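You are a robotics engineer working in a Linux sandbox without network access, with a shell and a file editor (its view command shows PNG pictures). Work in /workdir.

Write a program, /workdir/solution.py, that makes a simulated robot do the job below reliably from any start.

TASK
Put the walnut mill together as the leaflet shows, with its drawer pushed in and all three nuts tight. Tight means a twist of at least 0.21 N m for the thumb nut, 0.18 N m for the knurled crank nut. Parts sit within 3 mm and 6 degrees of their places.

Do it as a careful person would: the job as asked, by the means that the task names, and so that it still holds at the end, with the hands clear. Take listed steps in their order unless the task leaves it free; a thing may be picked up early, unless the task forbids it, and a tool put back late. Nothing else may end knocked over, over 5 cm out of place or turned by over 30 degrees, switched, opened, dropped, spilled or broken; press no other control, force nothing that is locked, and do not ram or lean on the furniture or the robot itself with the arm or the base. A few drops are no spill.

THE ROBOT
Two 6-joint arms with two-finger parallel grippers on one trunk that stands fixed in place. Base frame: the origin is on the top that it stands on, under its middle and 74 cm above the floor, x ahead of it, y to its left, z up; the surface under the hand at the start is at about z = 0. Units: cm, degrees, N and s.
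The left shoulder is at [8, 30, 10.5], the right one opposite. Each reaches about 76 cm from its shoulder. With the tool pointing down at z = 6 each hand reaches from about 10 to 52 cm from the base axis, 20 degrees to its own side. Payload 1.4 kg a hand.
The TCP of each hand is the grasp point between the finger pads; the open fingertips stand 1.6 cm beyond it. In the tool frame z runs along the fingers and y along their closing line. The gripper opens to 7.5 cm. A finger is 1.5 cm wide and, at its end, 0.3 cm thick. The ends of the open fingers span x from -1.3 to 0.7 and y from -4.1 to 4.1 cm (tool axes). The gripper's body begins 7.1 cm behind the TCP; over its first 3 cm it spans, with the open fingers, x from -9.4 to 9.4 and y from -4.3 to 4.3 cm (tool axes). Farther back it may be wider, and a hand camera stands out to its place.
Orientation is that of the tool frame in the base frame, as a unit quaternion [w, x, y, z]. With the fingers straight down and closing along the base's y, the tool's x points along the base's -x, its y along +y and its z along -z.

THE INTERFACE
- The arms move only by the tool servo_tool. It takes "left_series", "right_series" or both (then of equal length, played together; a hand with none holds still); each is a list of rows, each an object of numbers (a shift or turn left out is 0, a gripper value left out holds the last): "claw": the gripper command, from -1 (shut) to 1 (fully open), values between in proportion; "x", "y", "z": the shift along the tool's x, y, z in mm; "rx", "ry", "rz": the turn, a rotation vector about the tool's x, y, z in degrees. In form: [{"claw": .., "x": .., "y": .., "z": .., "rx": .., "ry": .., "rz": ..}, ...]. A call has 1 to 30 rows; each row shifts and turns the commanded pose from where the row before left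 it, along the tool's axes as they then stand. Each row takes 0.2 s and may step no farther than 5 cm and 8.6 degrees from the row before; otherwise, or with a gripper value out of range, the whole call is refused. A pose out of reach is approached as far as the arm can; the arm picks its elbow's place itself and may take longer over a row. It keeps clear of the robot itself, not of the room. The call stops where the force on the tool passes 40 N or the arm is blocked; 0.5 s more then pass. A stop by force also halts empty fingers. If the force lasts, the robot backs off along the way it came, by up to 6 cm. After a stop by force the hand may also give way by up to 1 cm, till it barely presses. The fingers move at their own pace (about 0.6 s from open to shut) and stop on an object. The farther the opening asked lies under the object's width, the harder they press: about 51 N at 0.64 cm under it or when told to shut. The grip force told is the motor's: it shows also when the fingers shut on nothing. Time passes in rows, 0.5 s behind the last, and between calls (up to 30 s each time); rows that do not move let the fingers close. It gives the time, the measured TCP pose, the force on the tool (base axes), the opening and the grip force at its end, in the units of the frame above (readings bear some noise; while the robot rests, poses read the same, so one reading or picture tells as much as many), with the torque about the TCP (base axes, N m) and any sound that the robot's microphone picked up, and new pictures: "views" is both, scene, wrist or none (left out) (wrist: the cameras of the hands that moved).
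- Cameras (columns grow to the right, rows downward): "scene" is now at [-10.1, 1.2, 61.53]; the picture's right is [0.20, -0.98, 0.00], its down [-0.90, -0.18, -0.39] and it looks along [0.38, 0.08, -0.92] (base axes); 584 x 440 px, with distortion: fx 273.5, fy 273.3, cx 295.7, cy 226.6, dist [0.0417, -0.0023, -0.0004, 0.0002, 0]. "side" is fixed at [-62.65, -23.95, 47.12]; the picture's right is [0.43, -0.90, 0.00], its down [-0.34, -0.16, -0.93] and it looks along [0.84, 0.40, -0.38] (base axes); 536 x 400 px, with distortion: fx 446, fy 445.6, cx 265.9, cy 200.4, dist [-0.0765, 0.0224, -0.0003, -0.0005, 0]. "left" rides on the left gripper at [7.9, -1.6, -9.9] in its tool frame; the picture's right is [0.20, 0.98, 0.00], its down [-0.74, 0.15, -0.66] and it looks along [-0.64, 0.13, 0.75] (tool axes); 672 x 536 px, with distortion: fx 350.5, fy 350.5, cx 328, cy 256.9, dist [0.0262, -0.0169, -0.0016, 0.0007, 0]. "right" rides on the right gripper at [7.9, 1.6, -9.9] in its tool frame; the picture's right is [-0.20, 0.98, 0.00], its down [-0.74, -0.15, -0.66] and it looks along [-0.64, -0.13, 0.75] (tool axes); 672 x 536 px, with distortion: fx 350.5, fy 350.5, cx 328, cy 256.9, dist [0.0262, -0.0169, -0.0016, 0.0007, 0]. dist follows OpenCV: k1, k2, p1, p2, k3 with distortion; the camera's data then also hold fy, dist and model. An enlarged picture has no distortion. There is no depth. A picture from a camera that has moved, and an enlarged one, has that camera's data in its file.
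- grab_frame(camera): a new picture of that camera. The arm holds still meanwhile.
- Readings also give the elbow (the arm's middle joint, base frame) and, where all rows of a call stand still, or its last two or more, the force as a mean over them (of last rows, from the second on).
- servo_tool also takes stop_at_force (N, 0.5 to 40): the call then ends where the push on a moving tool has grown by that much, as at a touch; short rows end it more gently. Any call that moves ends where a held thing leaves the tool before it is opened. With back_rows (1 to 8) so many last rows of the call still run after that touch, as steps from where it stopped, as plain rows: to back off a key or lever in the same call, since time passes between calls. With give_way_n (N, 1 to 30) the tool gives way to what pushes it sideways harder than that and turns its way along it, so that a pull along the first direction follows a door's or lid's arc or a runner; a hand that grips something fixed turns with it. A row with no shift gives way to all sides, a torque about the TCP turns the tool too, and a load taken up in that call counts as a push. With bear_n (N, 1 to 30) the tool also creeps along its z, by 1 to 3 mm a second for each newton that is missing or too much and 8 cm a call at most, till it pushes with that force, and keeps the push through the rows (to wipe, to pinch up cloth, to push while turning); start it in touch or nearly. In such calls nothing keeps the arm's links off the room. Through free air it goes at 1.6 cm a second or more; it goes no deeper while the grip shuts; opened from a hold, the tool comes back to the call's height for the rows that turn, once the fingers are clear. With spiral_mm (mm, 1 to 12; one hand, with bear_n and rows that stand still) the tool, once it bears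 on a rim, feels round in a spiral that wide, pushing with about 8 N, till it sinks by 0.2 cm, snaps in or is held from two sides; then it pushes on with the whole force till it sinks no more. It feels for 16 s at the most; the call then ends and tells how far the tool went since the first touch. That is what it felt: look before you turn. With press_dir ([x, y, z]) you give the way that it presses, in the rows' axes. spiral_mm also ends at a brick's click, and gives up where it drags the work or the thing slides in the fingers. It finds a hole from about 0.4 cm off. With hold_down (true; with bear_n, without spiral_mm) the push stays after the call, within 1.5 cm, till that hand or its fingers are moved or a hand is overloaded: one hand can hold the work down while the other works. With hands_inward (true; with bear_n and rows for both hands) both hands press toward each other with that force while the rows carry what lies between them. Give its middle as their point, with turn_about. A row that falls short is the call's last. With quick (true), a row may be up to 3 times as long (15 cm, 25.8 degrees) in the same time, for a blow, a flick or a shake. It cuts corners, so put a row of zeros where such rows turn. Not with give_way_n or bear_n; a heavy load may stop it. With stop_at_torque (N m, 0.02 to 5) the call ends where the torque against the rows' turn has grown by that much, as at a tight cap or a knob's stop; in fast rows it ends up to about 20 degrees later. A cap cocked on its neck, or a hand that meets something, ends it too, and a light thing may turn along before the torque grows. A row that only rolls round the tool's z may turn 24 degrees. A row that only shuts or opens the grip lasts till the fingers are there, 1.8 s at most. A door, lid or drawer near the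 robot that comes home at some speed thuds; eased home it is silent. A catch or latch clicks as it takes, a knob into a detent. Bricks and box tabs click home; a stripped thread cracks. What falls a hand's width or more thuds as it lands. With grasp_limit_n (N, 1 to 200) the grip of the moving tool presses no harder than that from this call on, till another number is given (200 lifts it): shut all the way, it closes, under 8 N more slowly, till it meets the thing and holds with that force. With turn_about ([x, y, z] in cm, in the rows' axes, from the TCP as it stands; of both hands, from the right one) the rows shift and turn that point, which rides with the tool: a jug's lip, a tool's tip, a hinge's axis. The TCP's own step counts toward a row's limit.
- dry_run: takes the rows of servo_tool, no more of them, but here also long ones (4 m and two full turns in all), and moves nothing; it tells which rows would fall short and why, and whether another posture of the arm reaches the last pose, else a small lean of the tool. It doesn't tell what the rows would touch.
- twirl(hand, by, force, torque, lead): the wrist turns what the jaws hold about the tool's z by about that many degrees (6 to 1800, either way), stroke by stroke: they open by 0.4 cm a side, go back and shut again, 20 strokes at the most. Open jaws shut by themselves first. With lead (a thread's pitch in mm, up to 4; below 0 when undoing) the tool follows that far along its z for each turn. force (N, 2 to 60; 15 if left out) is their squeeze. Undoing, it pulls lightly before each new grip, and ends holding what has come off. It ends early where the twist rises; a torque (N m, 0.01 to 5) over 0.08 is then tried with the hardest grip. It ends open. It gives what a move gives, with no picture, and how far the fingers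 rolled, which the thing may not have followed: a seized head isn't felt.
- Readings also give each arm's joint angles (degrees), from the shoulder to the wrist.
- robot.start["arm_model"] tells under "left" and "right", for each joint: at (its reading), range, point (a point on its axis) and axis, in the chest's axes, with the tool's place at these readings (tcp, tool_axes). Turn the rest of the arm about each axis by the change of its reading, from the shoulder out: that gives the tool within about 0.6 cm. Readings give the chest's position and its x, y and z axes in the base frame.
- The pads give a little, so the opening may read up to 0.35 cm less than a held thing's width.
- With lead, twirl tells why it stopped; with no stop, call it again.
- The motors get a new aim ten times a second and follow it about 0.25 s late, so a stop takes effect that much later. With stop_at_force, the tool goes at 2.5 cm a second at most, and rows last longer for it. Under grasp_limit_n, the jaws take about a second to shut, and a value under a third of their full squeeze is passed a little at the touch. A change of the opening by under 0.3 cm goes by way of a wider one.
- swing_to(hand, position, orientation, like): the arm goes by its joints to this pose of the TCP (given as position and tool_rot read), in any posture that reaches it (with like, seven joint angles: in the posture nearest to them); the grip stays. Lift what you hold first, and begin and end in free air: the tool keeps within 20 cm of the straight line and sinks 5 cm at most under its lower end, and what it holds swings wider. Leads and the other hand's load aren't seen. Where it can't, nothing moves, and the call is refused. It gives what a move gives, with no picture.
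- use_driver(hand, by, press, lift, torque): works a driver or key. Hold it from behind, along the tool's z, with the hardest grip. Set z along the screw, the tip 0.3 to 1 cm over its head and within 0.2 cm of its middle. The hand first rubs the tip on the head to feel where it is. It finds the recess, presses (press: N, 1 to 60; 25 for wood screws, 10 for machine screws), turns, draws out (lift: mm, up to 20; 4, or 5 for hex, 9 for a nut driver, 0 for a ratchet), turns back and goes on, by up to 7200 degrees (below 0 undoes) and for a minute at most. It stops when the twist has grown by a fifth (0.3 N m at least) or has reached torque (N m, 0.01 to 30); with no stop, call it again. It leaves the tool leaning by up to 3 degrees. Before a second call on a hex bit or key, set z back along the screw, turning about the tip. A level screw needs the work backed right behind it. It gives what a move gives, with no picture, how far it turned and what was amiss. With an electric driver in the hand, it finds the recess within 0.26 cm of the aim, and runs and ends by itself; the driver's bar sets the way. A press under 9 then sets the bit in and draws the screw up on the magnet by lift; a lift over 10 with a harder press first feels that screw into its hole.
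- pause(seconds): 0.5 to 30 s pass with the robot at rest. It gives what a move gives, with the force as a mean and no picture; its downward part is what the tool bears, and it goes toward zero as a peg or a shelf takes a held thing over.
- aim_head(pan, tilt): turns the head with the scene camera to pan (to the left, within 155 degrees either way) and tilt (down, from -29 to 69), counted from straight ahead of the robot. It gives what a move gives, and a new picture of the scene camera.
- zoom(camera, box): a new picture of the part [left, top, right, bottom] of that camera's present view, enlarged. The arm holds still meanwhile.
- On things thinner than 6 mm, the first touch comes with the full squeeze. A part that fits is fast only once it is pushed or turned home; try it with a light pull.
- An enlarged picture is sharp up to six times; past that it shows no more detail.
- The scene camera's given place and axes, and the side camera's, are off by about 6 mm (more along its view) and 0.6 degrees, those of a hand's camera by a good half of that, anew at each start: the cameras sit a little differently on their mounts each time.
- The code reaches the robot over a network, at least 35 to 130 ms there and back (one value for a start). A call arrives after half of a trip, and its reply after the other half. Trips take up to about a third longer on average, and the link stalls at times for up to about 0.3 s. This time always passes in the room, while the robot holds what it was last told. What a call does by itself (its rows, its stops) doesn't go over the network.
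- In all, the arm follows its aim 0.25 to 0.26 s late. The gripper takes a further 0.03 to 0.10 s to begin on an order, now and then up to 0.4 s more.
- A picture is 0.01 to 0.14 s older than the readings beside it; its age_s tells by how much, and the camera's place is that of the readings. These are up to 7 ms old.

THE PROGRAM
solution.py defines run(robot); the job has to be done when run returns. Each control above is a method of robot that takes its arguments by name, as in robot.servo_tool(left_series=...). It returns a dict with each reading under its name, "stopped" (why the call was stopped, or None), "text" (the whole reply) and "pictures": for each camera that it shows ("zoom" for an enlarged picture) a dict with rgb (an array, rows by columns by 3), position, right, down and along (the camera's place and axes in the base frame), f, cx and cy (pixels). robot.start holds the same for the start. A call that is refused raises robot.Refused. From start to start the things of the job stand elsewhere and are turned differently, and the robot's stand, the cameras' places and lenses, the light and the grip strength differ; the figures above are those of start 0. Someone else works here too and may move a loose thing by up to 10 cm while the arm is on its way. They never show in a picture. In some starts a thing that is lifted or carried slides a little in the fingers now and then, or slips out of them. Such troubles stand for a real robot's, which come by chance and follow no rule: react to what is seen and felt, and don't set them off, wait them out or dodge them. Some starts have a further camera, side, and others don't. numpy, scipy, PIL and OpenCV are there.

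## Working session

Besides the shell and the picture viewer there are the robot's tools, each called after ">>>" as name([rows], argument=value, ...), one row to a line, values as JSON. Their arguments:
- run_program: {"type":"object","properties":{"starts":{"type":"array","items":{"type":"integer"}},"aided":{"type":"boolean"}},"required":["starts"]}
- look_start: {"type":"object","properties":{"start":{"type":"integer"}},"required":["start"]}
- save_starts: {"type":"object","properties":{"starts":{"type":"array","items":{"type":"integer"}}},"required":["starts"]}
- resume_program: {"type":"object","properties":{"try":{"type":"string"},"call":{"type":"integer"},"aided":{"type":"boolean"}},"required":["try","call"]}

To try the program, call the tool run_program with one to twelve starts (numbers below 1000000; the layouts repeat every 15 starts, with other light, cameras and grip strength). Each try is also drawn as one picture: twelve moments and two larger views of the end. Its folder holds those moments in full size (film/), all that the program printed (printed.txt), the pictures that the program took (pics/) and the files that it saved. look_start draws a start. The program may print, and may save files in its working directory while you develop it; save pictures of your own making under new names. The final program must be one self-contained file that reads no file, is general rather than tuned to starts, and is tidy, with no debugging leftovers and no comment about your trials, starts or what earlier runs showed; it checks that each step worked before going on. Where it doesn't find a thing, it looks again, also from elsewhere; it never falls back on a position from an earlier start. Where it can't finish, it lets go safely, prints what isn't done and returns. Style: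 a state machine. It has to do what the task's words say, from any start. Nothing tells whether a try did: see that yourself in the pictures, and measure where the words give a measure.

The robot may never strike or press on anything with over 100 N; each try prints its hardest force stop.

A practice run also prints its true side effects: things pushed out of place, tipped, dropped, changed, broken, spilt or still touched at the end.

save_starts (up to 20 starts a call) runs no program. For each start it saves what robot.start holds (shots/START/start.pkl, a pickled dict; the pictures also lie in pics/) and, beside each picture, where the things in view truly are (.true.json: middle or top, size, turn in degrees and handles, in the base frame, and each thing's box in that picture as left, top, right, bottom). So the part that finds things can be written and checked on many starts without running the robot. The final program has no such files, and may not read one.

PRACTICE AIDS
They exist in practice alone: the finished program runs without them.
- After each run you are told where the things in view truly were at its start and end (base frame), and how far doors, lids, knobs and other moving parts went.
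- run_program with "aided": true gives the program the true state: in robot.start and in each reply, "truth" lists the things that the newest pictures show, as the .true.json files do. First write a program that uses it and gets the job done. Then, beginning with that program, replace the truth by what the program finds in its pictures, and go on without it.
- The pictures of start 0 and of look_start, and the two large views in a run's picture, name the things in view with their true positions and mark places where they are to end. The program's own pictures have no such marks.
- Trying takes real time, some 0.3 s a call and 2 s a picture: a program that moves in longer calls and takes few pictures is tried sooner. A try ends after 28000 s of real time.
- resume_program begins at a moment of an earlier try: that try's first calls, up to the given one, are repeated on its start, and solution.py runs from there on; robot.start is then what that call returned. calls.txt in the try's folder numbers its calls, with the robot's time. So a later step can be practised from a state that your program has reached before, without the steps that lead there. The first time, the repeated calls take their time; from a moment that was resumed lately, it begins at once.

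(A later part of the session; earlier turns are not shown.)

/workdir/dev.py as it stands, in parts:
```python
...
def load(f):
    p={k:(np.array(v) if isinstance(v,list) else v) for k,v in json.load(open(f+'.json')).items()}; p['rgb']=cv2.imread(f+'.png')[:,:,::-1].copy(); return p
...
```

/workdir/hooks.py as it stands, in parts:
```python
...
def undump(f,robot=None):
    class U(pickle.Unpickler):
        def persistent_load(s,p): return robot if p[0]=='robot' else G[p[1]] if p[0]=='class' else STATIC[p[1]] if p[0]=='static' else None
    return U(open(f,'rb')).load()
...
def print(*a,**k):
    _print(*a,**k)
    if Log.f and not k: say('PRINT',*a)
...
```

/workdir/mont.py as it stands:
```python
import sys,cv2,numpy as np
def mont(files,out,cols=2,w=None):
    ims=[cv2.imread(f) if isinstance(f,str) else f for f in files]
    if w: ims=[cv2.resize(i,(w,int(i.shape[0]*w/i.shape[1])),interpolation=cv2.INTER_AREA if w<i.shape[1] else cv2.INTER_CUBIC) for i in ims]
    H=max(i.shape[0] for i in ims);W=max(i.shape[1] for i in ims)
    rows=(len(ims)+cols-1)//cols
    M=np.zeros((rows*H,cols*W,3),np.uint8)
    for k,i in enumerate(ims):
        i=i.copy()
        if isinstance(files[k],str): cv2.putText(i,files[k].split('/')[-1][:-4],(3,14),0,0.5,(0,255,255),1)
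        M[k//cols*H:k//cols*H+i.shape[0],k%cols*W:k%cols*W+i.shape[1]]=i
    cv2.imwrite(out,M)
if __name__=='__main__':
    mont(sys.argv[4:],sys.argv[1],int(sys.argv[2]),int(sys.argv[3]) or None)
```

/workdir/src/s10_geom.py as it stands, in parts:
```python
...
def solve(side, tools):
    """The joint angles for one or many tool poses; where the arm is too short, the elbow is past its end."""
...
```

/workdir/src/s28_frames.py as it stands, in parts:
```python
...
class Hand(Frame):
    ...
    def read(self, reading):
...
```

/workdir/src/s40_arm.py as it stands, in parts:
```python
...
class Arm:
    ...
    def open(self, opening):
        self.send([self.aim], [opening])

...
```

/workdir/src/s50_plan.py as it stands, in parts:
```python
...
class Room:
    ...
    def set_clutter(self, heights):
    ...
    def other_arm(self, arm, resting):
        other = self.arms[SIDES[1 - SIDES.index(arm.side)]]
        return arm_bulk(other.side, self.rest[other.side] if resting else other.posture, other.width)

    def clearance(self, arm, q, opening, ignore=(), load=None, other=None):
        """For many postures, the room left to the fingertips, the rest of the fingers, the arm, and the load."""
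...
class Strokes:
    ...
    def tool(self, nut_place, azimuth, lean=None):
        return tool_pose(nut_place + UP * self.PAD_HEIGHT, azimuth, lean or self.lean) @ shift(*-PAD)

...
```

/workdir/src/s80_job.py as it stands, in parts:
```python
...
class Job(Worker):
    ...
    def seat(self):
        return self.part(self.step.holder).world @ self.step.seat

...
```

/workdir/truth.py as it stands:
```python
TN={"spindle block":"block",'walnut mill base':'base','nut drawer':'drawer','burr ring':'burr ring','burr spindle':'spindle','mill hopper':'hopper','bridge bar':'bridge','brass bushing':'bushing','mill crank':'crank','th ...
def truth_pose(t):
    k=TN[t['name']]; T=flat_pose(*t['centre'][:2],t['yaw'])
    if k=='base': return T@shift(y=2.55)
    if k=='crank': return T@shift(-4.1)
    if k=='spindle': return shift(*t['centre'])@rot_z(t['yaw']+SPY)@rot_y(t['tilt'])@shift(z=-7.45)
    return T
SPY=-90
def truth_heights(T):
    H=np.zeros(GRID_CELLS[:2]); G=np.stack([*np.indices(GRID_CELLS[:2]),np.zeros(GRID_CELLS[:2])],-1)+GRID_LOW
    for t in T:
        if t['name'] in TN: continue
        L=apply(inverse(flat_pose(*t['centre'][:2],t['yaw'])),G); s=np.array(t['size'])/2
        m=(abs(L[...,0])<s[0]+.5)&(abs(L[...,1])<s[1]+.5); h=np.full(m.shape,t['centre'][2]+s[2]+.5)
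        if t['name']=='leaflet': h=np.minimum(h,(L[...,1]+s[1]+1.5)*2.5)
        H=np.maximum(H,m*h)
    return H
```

View /tmp/m.jpg

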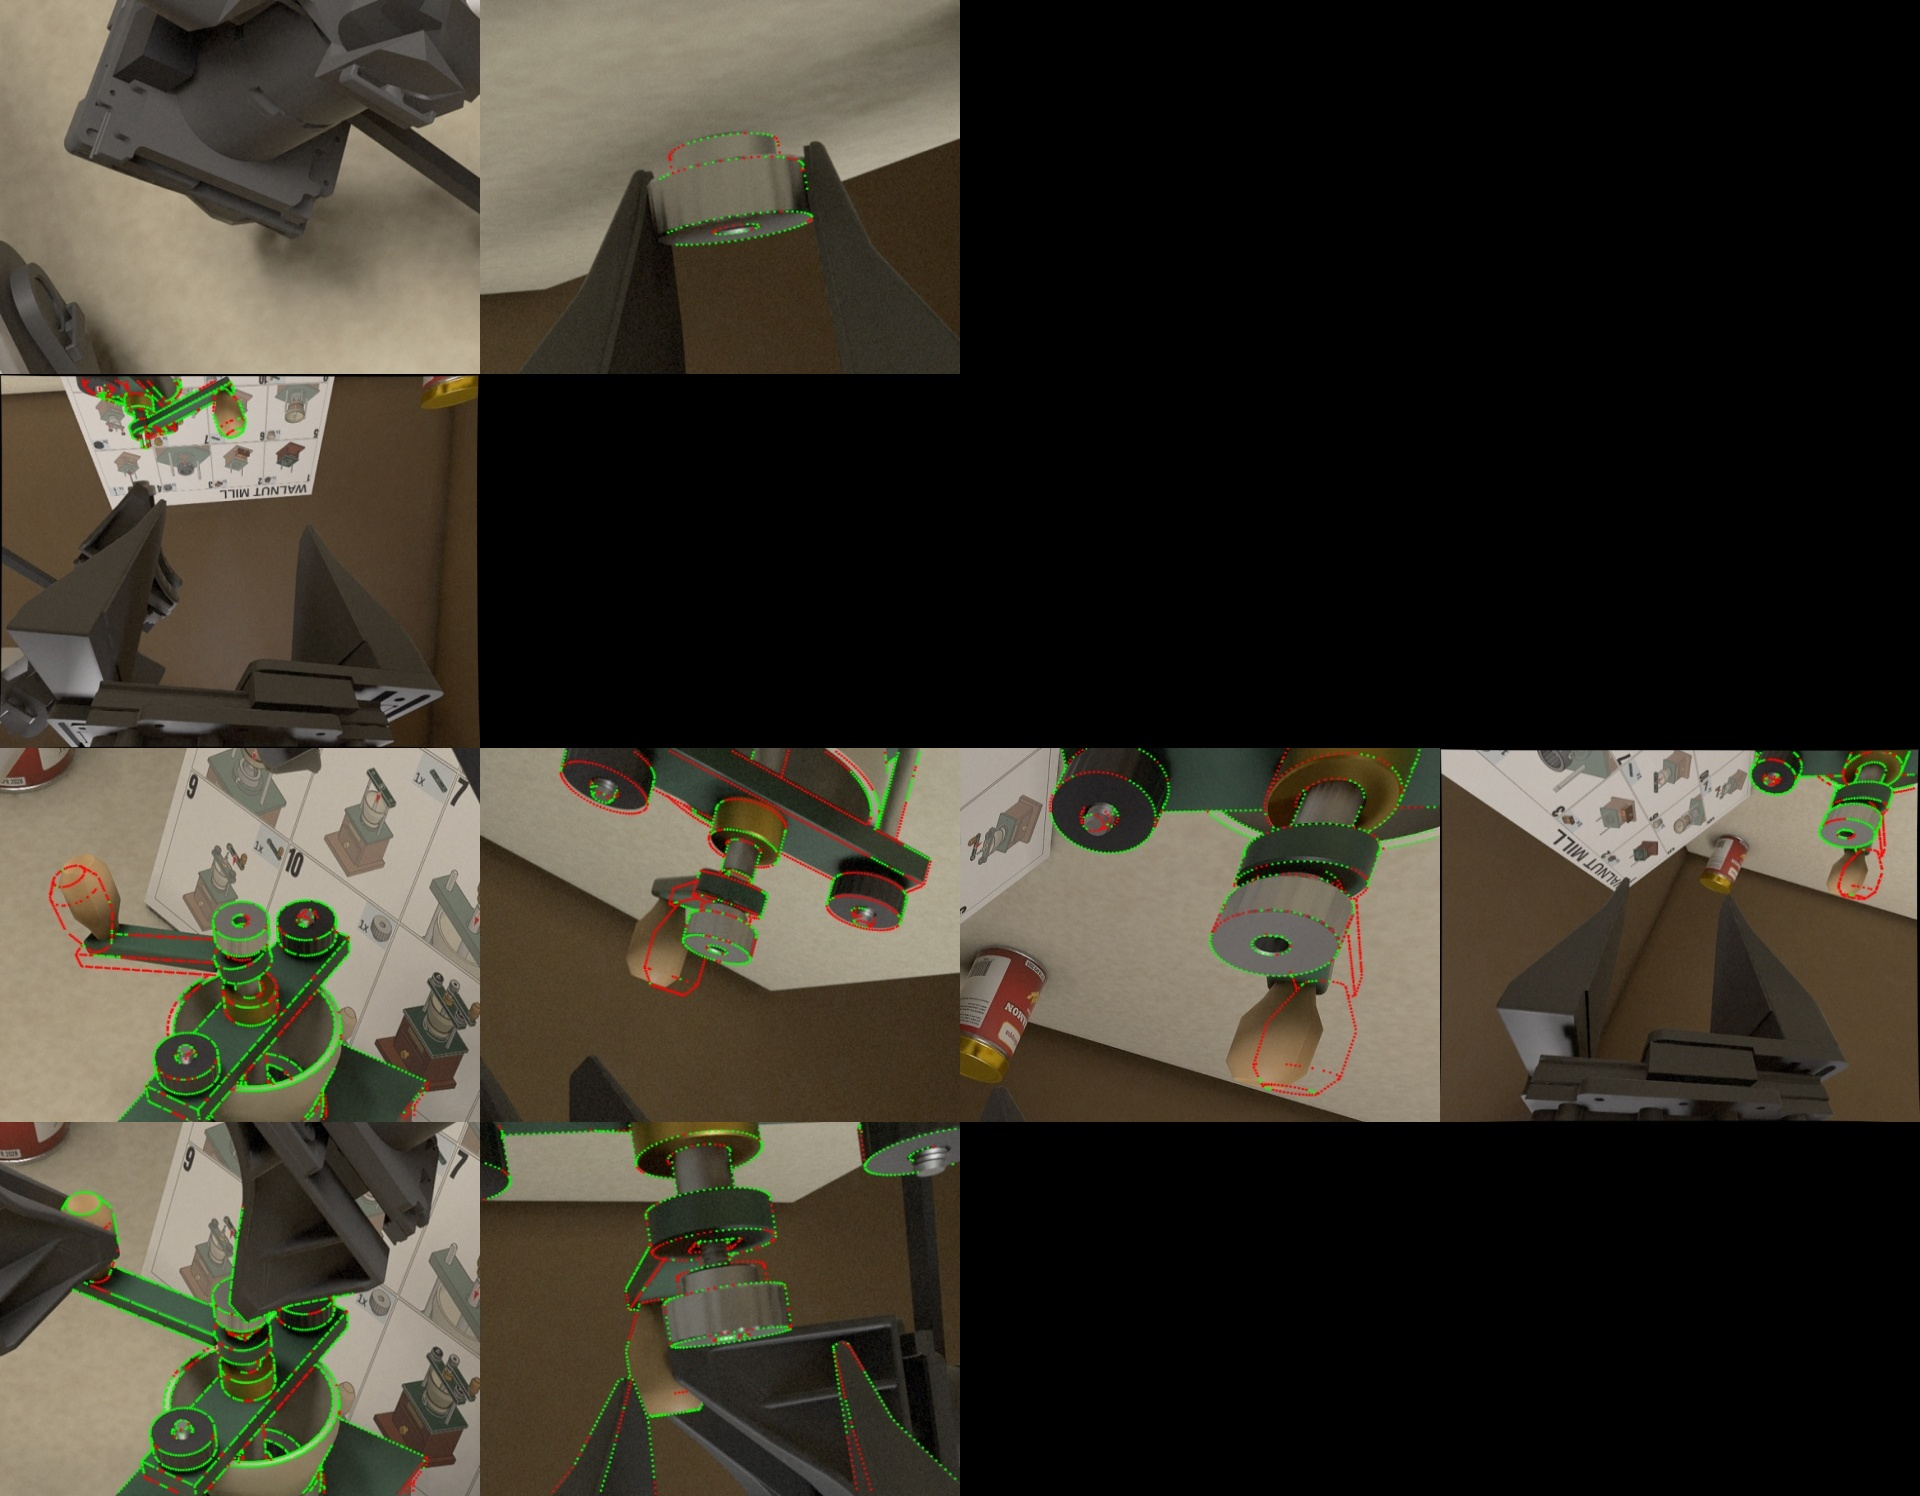

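```bash
cd /workdir && cat > /tmp/a.py <<'EOF'
exec(open('/workdir/dev.py').read())
L=pickle.load(open('/workdir/runs/023_start37/log.pkl','rb'))
for l in L:
    if l[0] in(957,958,959,962,963):
        r=l[3]; print(l[0],[{k:round(v,1) for k,v in x.items()} for x in l[2]['right_series']][:4] if l[0]==959 else '',r['right_position'],r['right_joint angles'],r['right_torque'],r['left_position'],r['left_ft_force'],r['clock'])
s,n=undump('/workdir/runs/023_start37/ck/0959_recover.pkl'); s.room.set_clutter(s.room.heights); p=s.plan; a=p.arm
print(p.lean,p.first,p.last,p.entry,p.cost,s.fitted.place,s.seat[:3,3])
print(solve('right',a.told)-solve('right',a.hand.reading),a.posture)
for az in np.linspace(p.first,p.last,6):
    q=solve('right',p.tool(s.fitted.place,az)); print(az,q.round(),s.room.clearance(a,q[None],4.1,[s.fitted],other=s.room.other_arm(a,False)))
EOF
python3 /tmp/a.py | sed 's/np.float64//g'
```

```text
957  [40.98, 4.12, 20.88] [34.8, 25.7, 0.0, 63.2, 53.8, 53.8, -30.2] [0.02, 0.03, 0.04] [44.18, 13.7, 22.43] [1.9, -0.4, 0.0] 1395.9
958  [41.07, 4.04, 20.81] [34.7, 26.0, 0.0, 62.6, 54.4, 53.9, -30.0] [0.07, -0.06, -0.01] [44.18, 13.69, 22.43] [1.8, -0.2, 0.5] 1396.7
959 [{'x': -2.3, 'y': -0.6, 'z': -1.1, 'rx': -6.3, 'ry': 0.4, 'rz': -4.5}, {'x': -1.3, 'y': 0.7, 'z': -2.4, 'rx': -6.2, 'ry': 0.2, 'rz': -4.5}, {'x': 0.0, 'y': -0.0, 'z': 0.0, 'rx': -0.0, 'ry': -0.0, 'rz': -0.0}, {'x': 0.0, 'y': -0.0, 'z': 0.0, 'rx': -0.0, 'ry': -0.0, 'rz': -0.0, 'claw': -1.0}] [41.37, 4.47, 22.4] [32.6, 39.8, 0.0, 36.3, 76.5, 42.8, -48.5] [0.04, -0.06, 0.0] [44.18, 13.7, 22.43] [1.7, -0.1, -0.1] 1399.4
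962  [41.48, 4.67, 22.46] [32.7, 38.8, 0.0, 38.3, 74.3, 42.7, -48.3] [0.08, -0.01, 0.06] [41.48, 17.29, 26.22] [1.2, -0.6, -0.1] 1404.5
963  [42.51, 2.06, 26.35] [29.3, 43.0, 0.0, 21.0, 86.2, 41.6, -52.5] [-0.08, 0.11, -0.05] [41.48, 17.3, 26.23] [0.2, -0.7, -1.0] 1406.7
54 98.10133050428222 0.6013305042822168 83.10133050428222 8.837078960449755 [40.62  5.4  20.62] [40.72  5.5  20.04]
[-0.19  2.55 -2.74  2.84  1.15  0.22] [ 33.27  31.4   50.16  64.87 -47.74 -51.08]
98.10133050428222 [ 33.  32.  50.  67. -47. -52.] [[1.08 2.62 7.02 9.  ]]
78.60133050428222 [ 36.  18.  74.  42. -33. -28.] [[1.1  2.59 7.45 9.  ]]
59.10133050428222 [ 41.  11.  84.  32. -14. -11.] [[1.13 2.65 7.38 9.  ]]
39.60133050428222 [48. 10. 85. 30.  6.  5.] [[1.08 2.62 5.77 9.  ]]
20.101330504282217 [53. 15. 79. 37. 26. 21.] [[1.09 2.68 4.32 9.  ]]
0.6013305042822168 [57. 25. 62. 55. 42. 42.] [[1.11 2.62 2.63 9.  ]]
```

```bash
cd /workdir && ls && wc -l src/*.py && cat src/s70_skills.py
```

```text
__pycache__
bak
build.sh
dev.py
ed.py
exp
f.sh
hooks.py
keep
mont.py
ortho.py
pics
plot.py
runs
shots
solution.py
src
start0
t.sh
tr.sh
truth.py
tw.py
v.py
   246 src/s10_geom.py
   215 src/s20_shapes.py
    47 src/s25_parts.py
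   154 src/s28_frames.py
   240 src/s30_fit.py
   225 src/s40_arm.py
    97 src/s45_kinds.py
    67 src/s47_steps.py
   419 src/s50_plan.py
   167 src/s60_find.py
   300 src/s70_skills.py
   411 src/s80_job.py
  2588 total


# ----------------------------------------------------------------------------
# Skills: looking, travelling, taking, lowering and letting go.
# ----------------------------------------------------------------------------

SEEN, CLEARLY_SEEN = 0.42, 0.7
SLIPS = ((0.02, 0.2), (0.25, 3.0), (0.6, 9.0))
HEAD_TILT, HEAD_SWEEP, NECK = 60, 40, vec(-16, 0, 0)
PITCH, QUICK_TURN = 0.12, 12.0
RUB_PRESSURE, RUB_FORCE = 1.2, 2.0


class Setback(Exception):
    """A step did not go as it should."""


def demand(condition, complaint):
    if not condition:
        raise Setback(complaint)


class Worker:
    def __init__(self, robot):
        self.robot = robot
        self.table = Frame()
        self.arms = {side: Arm(robot, side, self.table) for side in SIDES}
        self.head = Frame(self.table, camera_pose(robot.start["pictures"]["scene"]))
        self.scene = Camera(robot, "scene", self.head, np.eye(4)).loosen((0.6, 0.6, 1.2), 0.6)
        self.parts = [Part(kind, self.table) for kind in KINDS.values() for _ in range(1 + (kind.name == "thumb nut"))]
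        self.mill = self.part("base")
        self.room = Room(self.arms, self.parts)
        self.top, self.own_ground = ground_near([(25, 0)], 25), ground_near(list(ROOT.values()), 16)
        for arm in self.arms.values():
            self.own_ground |= ground_near(arm.bulk.shape.centres, arm.bulk.shape.radii + 4)
        self.watcher = self.gaze = None

    def part(self, name):
        return next(part for part in self.parts if part.kind.name == name)

    def partner(self, arm):
        return next(other for other in self.arms.values() if other is not arm)

    @property
    def furniture(self):
        """The parts, and what stands fixed of the robot."""
        pole = Body(Balls(POLE_BALLS[:, :3], POLE_BALLS[:, 3] - 0.4), self.table)
        return [part for part in self.parts if part.found] + [pole, Body(MOUNTS, self.table)]

    @property
    def occluders(self):
        return self.furniture + [body for arm in self.arms.values() for body in (*arm.fingers.values(), arm.bulk)]

    @property
    def missing(self):
        return [part for part in self.parts if not part.found]

    def turn_head(self, pan):
        if pan != self.gaze:
            self.head.local = camera_pose(self.robot.aim_head(pan=pan, tilt=HEAD_TILT)["pictures"]["scene"])
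            self.scene.loosen(0.03, 0.1)
            self.gaze = pan

    def face(self, point, radius):
        """Turns the head no farther from straight ahead than a ball around a point needs."""
        view = self.scene.view
        for pan in range(0, 160, HEAD_SWEEP) if point[1] > 0 else range(0, -160, -HEAD_SWEEP):
            ball = apply(turned_about(rot_z(self.gaze - pan), NECK), point + radius * ALL_ROUND)
            if view.shows(view.project(ball)[0]).all():
                break
        self.turn_head(pan)

    def in_view(self, picture, part):
        return len(Sight(picture, part, self.occluders).points) > 0.6 * len(Sight(picture, part, ()).points)

    def scan(self, picture):
        known = [body for body in self.occluders if not any(map(body.hangs_on, self.missing))]
        return Scan(picture, GROUND[self.top & (self.room.heights == 0)], known)

    def chart(self):
        """Maps the table top and the unknown things on it.

        All beyond it counts as a wall, but for where the arms started, and the side from which the leaflet is read.
        """
        votes, heights, leaflet = 0, 0, self.part("leaflet")
        for pan in (HEAD_SWEEP, -HEAD_SWEEP, 0):
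            self.turn_head(pan)
            scan = self.scan(self.scene.whole())
            votes += 2 * scan.at(scan.coloured("table"), GROUND) * scan.sees(GROUND) - scan.sees(GROUND)
            heights = np.maximum(heights, scan.clutter(20 if leaflet.found else 28))
        self.top = table_top(votes)
        free = GROUND[self.top | self.own_ground]
        free = hull_of(np.vstack([free, free - 25 * leaflet.found * leaflet.world[:3, 1]]))
        rim = ndimage.binary_dilation(self.top, iterations=4) & ~ndimage.binary_erosion(self.top, iterations=3)
        self.room.set_clutter(np.select([~free, rim | ground_near(list(ROOT.values()), 10), self.top], [np.inf, 0, heights], 10))
        self.room.choose_rests()

    def seek(self, picture):
        """Looks for the missing parts in a picture. Gives the ground cells that it shows well."""
        scan = self.scan(picture)
        for part in self.missing:
            part.found = Search(scan, part.put(self.table)).find(self.top)
        return ndimage.binary_erosion(scan.sees(GROUND + UP), iterations=2)

    def calibrate(self, arm):
        """Finds the hand camera's true place from how it sees the fingers."""
        for opening in (FULL_OPENING, 4.0):
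            arm.open(opening)
            picture = arm.camera.close_up(apply(arm.hand.world, (0, 0, -1)), 5.0)
            fit = Fit([(picture, finger) for finger in arm.fingers.values()]).search()
            fit.accept() if fit.support() > SEEN else fit.undo()

    def calibrate_head(self):
        """Finds the head camera's true place from how it sees the parts as the head turns."""
        for pan in (HEAD_SWEEP, -HEAD_SWEEP):
            self.turn_head(pan)
            pictures = [self.scene.whole()] + [self.scene.close_up(self.mill.middle, 18)] * self.mill.found
            pairs = [(picture, part) for picture in pictures for part in self.parts if part.found]
            if pairs:
                fit = Fit(pairs, self.occluders).search()
                fit.accept() if fit.support() > SEEN else fit.undo()

    def doubt(self, part, along, about):
        """Allows for a part having moved, in the ways that it can."""
        if isinstance(part.parent, Hand):
            part.loosen(along, about, part.parent.world @ shift(*PAD))
        elif part.parent is self.table and part.corners[:, 2].min() < 0.4:
            part.loosen_flat(along, about)
            if tilt_of(part.world) > 3:
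                part.loosen(along / 8, about / 4, shift(*part.middle))
        else:
            part.loosen(along, about, shift(*part.middle if part.parent is self.table else part.place))

    def pin(self, pictures, part):
        """Fits one part and what hangs on it, allowing for ever wider slips. Tells whether it is there."""
        pairs = [(picture, body) for picture in pictures for body in self.parts if body.hangs_on(part)]
        fits = []
        for slip in SLIPS:
            self.doubt(part, *slip)
            fits.append(Fit(pairs, self.occluders).search().undo())
        best = max(fits, key=lambda fit: agreement(fit.sights) - 0.025 * fits.index(fit))
        if best.support() < SEEN:
            part.belief.covariance = fits[0].prior
            return False
        best.accept()
        return True

    def match(self, pictures, needed, also=()):
        """Fits all that shows to pictures. Tells whether the needed parts are there; they and some others may have moved."""
        movable = list(dict.fromkeys([*needed, *also]))
        for part in dict.fromkeys([self.mill, *movable]):
            self.doubt(part, *SLIPS[0])
        fingers = [finger for arm in self.arms.values() if arm.camera is pictures[-1].camera for finger in arm.fingers.values()]
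        near = [part for part in self.parts if norm(part.middle - pictures[-1].camera.place) < 45 and part.shape is not LEAFLET]
        bodies = [part for part in self.parts if part.found and (part in near or any(map(part.hangs_on, movable)))] + fingers
        fit = Fit([(picture, body) for picture in pictures for body in bodies], self.occluders).search()
        unsure = [part for part in movable if fit.support(part) < CLEARLY_SEEN - 0.1 * (part is self.mill)]
        fit.sights = [s for s in fit.sights if s.matched.mean() > SEEN and not any(map(s.body.hangs_on, unsure))]
        fit.refine((1.5,)).accept()
        if not all(self.pin(pictures, part) or part not in needed for part in unsure):
            return False
        for part in needed:
            if part.kind.marks and find_turn(pictures, part, self.occluders):
                self.pin(pictures, part)
        return True

    def see(self, arm, *needed, also=(), point=None, radius=None, wide=True):
        """Looks at the last of some parts from the head and the hands. Tells whether all are about where they should be."""
        point = needed[-1].middle if point is None else point
        radius = radius or needed[-1].shape.radius + 1.5
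        self.face(point, radius)
        pictures = [self.scene.close_up(point, radius + 2), arm.camera.close_up(point, radius)]
        if wide and pictures[-1].focal > 1.5 * arm.camera.view.focal:
            pictures.append(arm.camera.whole())
        if self.watcher not in (None, arm):
            pictures.insert(1, self.watcher.camera.close_up(point, max(radius + 1, 7.0)))
        return self.match(pictures, needed, also)

    def go_and_look(self, arm, point, radius, **how):
        """Brings a hand's camera to bear on a ball around a point, if it can get there."""
        goal = self.room.viewpoint(arm, point, radius, **how)
        if goal is None or self.room.route(arm, solve(arm.side, goal)) is None:
            return False
        self.travel(arm, goal, FULL_OPENING)
        return True

    def watch(self, helper, point, radius, **how):
        """Has an idle hand's camera join in the looks at a point of the mill."""
        if self.go_and_look(helper, point, radius, **how) and self.match([helper.camera.close_up(self.mill.middle, 16)], [self.mill]):
            self.watcher = helper

    def inspect(self, arm, part, point, radius):
        """Looks at a part on the mill, from elsewhere if need be. Tells whether it is about where it should be."""
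        for helper in (None, arm, self.partner(arm)):
            if helper:
                self.park(self.partner(helper))
            if helper is None or self.go_and_look(helper, point, radius, rise=(15, 55), screens=[self.mill]):
                if self.see(helper or arm, self.mill, part, point=point, radius=radius + 3):
                    return True
        return False

    def travel(self, arm, goal, opening=None):
        """Goes through the air to a pose."""
        if arm is self.watcher:
            self.watcher = None
        arm.aim = arm.hand.reading
        route = self.room.route(arm, solve(arm.side, goal))
        demand(route is not None, f"the {arm.side} arm finds no clear way")
        poses = []
        for a, b in zip(route, route[1:]):
            count = math.ceil(max(abs(b - a).max() / 5, gap(forward(arm.side, a), forward(arm.side, b))[0] / 2.6)) + 1
            share = np.arange(1, count + 1) / count
            poses += list(forward(arm.side, a + np.outer(share - 0.08 * np.sin(2 * math.pi * share), b - a)))
        demand(arm.move(*poses, step=4.5, within=2.2, openings=[None] * (len(poses) // 2) + [opening]),
               f"the {arm.side} arm was stopped on its way")

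    def park(self, arm):
        if abs(arm.posture - self.room.rest[arm.side]).max() > 8:
            self.travel(arm, forward(arm.side, self.room.rest[arm.side]))

    def settle(self, arm, goal, point=PAD, within=0.1):
        """Corrects the small errors that the joints' friction leaves at a point of the tool."""
        for _ in range(5):
            if norm((apply(goal, point) - apply(arm.hand.world, point)) * (1, 1, 0.5)) < within:
                return
            arm.move(blend(arm.hand.world, goal, 0.8))

    def reach(self, arm, part, grip, opening):
        """Brings the fingers to a pose on a part."""

        def before(back):
            return moved(part.world @ grip, back * way_out(part.world @ grip))

        self.travel(arm, before(STAND_OFF), opening)
        for back, radius in ((1.8, 6.0), (0.0, 4.0)):
            first = part.world
            demand(self.see(arm, part, radius=max(radius, part.shape.radius + 1), wide=back > 0),
                   f"the {part.kind.name} is not where it was")
            if part.kind.round:
                grip = rot_z(yaw_of(inverse(part.world) @ first)) @ grip
            demand(gap(before(0), arm.hand.world)[1] < 15, f"the {part.kind.name} has been turned")
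            demand(arm.move(before(back + 0.4 * STAND_OFF * (back > 0)), before(back)),
                   f"the fingers met something beside the {part.kind.name}")
        self.settle(arm, before(0))

    def grasp(self, arm, part, width):
        arm.shut()
        demand(-0.45 < arm.width - width < 0.35, f"the fingers missed the {part.kind.name}")
        arm.held = part.put(arm.hand)
        self.doubt(part, 0.12, 1.5)

    def let_go(self, arm, opening, parent=None):
        """Opens the fingers and draws them away."""
        if arm.held:
            arm.held.put(parent or self.table)
            arm.held = None
        arm.relax(opening)
        tool = arm.hand.world
        arm.aim = arm.hand.reading
        arm.move(moved(tool, way_out(tool)), moved(tool, STAND_OFF * way_out(tool)))

    def rub(self, arm, tool, way, wiggle):
        """Rests the held part lightly on a rim and urges it round ever harder, turning it to and fro."""
        pivot, axes = apply(tool, arm.held.local[:3, 3]), aligning(UP, way)
        arm.press(*[arm.pushing(turned_about(rot_z(wiggle * math.sin(12 * share ** 2)), pivot) @ tool, pivot,
                                axes @ heading(1200 * share) * RUB_FORCE * share - RUB_PRESSURE * way)
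                    for share in np.sqrt(np.arange(1, 27) / 26)], step=0.9)

    def turn_nut(self, strokes, nut, seat, twist):
        """Runs a nut down its thread stroke by stroke, and tightens it. Tells whether the twist was reached."""
        arm, snug, idle = strokes.arm, False, [0.08]
        height = float(np.clip(nut.place[2] - seat[2], 0, 1))
        while height > -2.5 * PITCH:
            place = seat + UP * max(height, 0)
            back = [arm.hand.reading_for(tool) for tool in strokes.arc(place, strokes.azimuth, strokes.first, QUICK_TURN)]
            demand(arm.send(back + 2 * back[-1:], [None] * len(back) + [None, 0.0], quick=True,
                            grasp_limit_n=200 if snug else 30), "the fingers met something at a nut")
            demand(abs(arm.width - nut.kind.pinches[0][1]) < 0.5, f"the fingers missed the {nut.kind.name}")
            if snug and self.tighten(strokes, place, np.median(idle), twist):
                return True
            ahead = strokes.arc(place - 0.2 * UP, strokes.first, strokes.last, QUICK_TURN)
            if not snug and arm.send([arm.hand.reading_for(tool) for tool in ahead], quick=True, stop_at_torque=0.2):
                idle.append(arm.twist)
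            else:
                snug = not snug
            height -= PITCH * max(strokes.first - strokes.azimuth, 30) / 360
            arm.send([arm.hand.reading] * 2, [None, strokes.opening], quick=True)
        return False

    def tighten(self, strokes, place, idle, twist):
        """Turns on in small steps for as long as the nut resists. Tells whether the twist was reached."""
        felt = []
        for azimuth in np.arange(strokes.first - 4, strokes.last, -4):
            strokes.arm.press(strokes.tool(place, azimuth + 2), strokes.tool(place, azimuth))
            felt.append(strokes.arm.twist - idle)
            if len(felt) > 2 and np.mean(felt[-3:]) > twist:
                return True
            if len(felt) > 6 and np.mean(felt[-3:]) < 0.08:
                break
        return False
```

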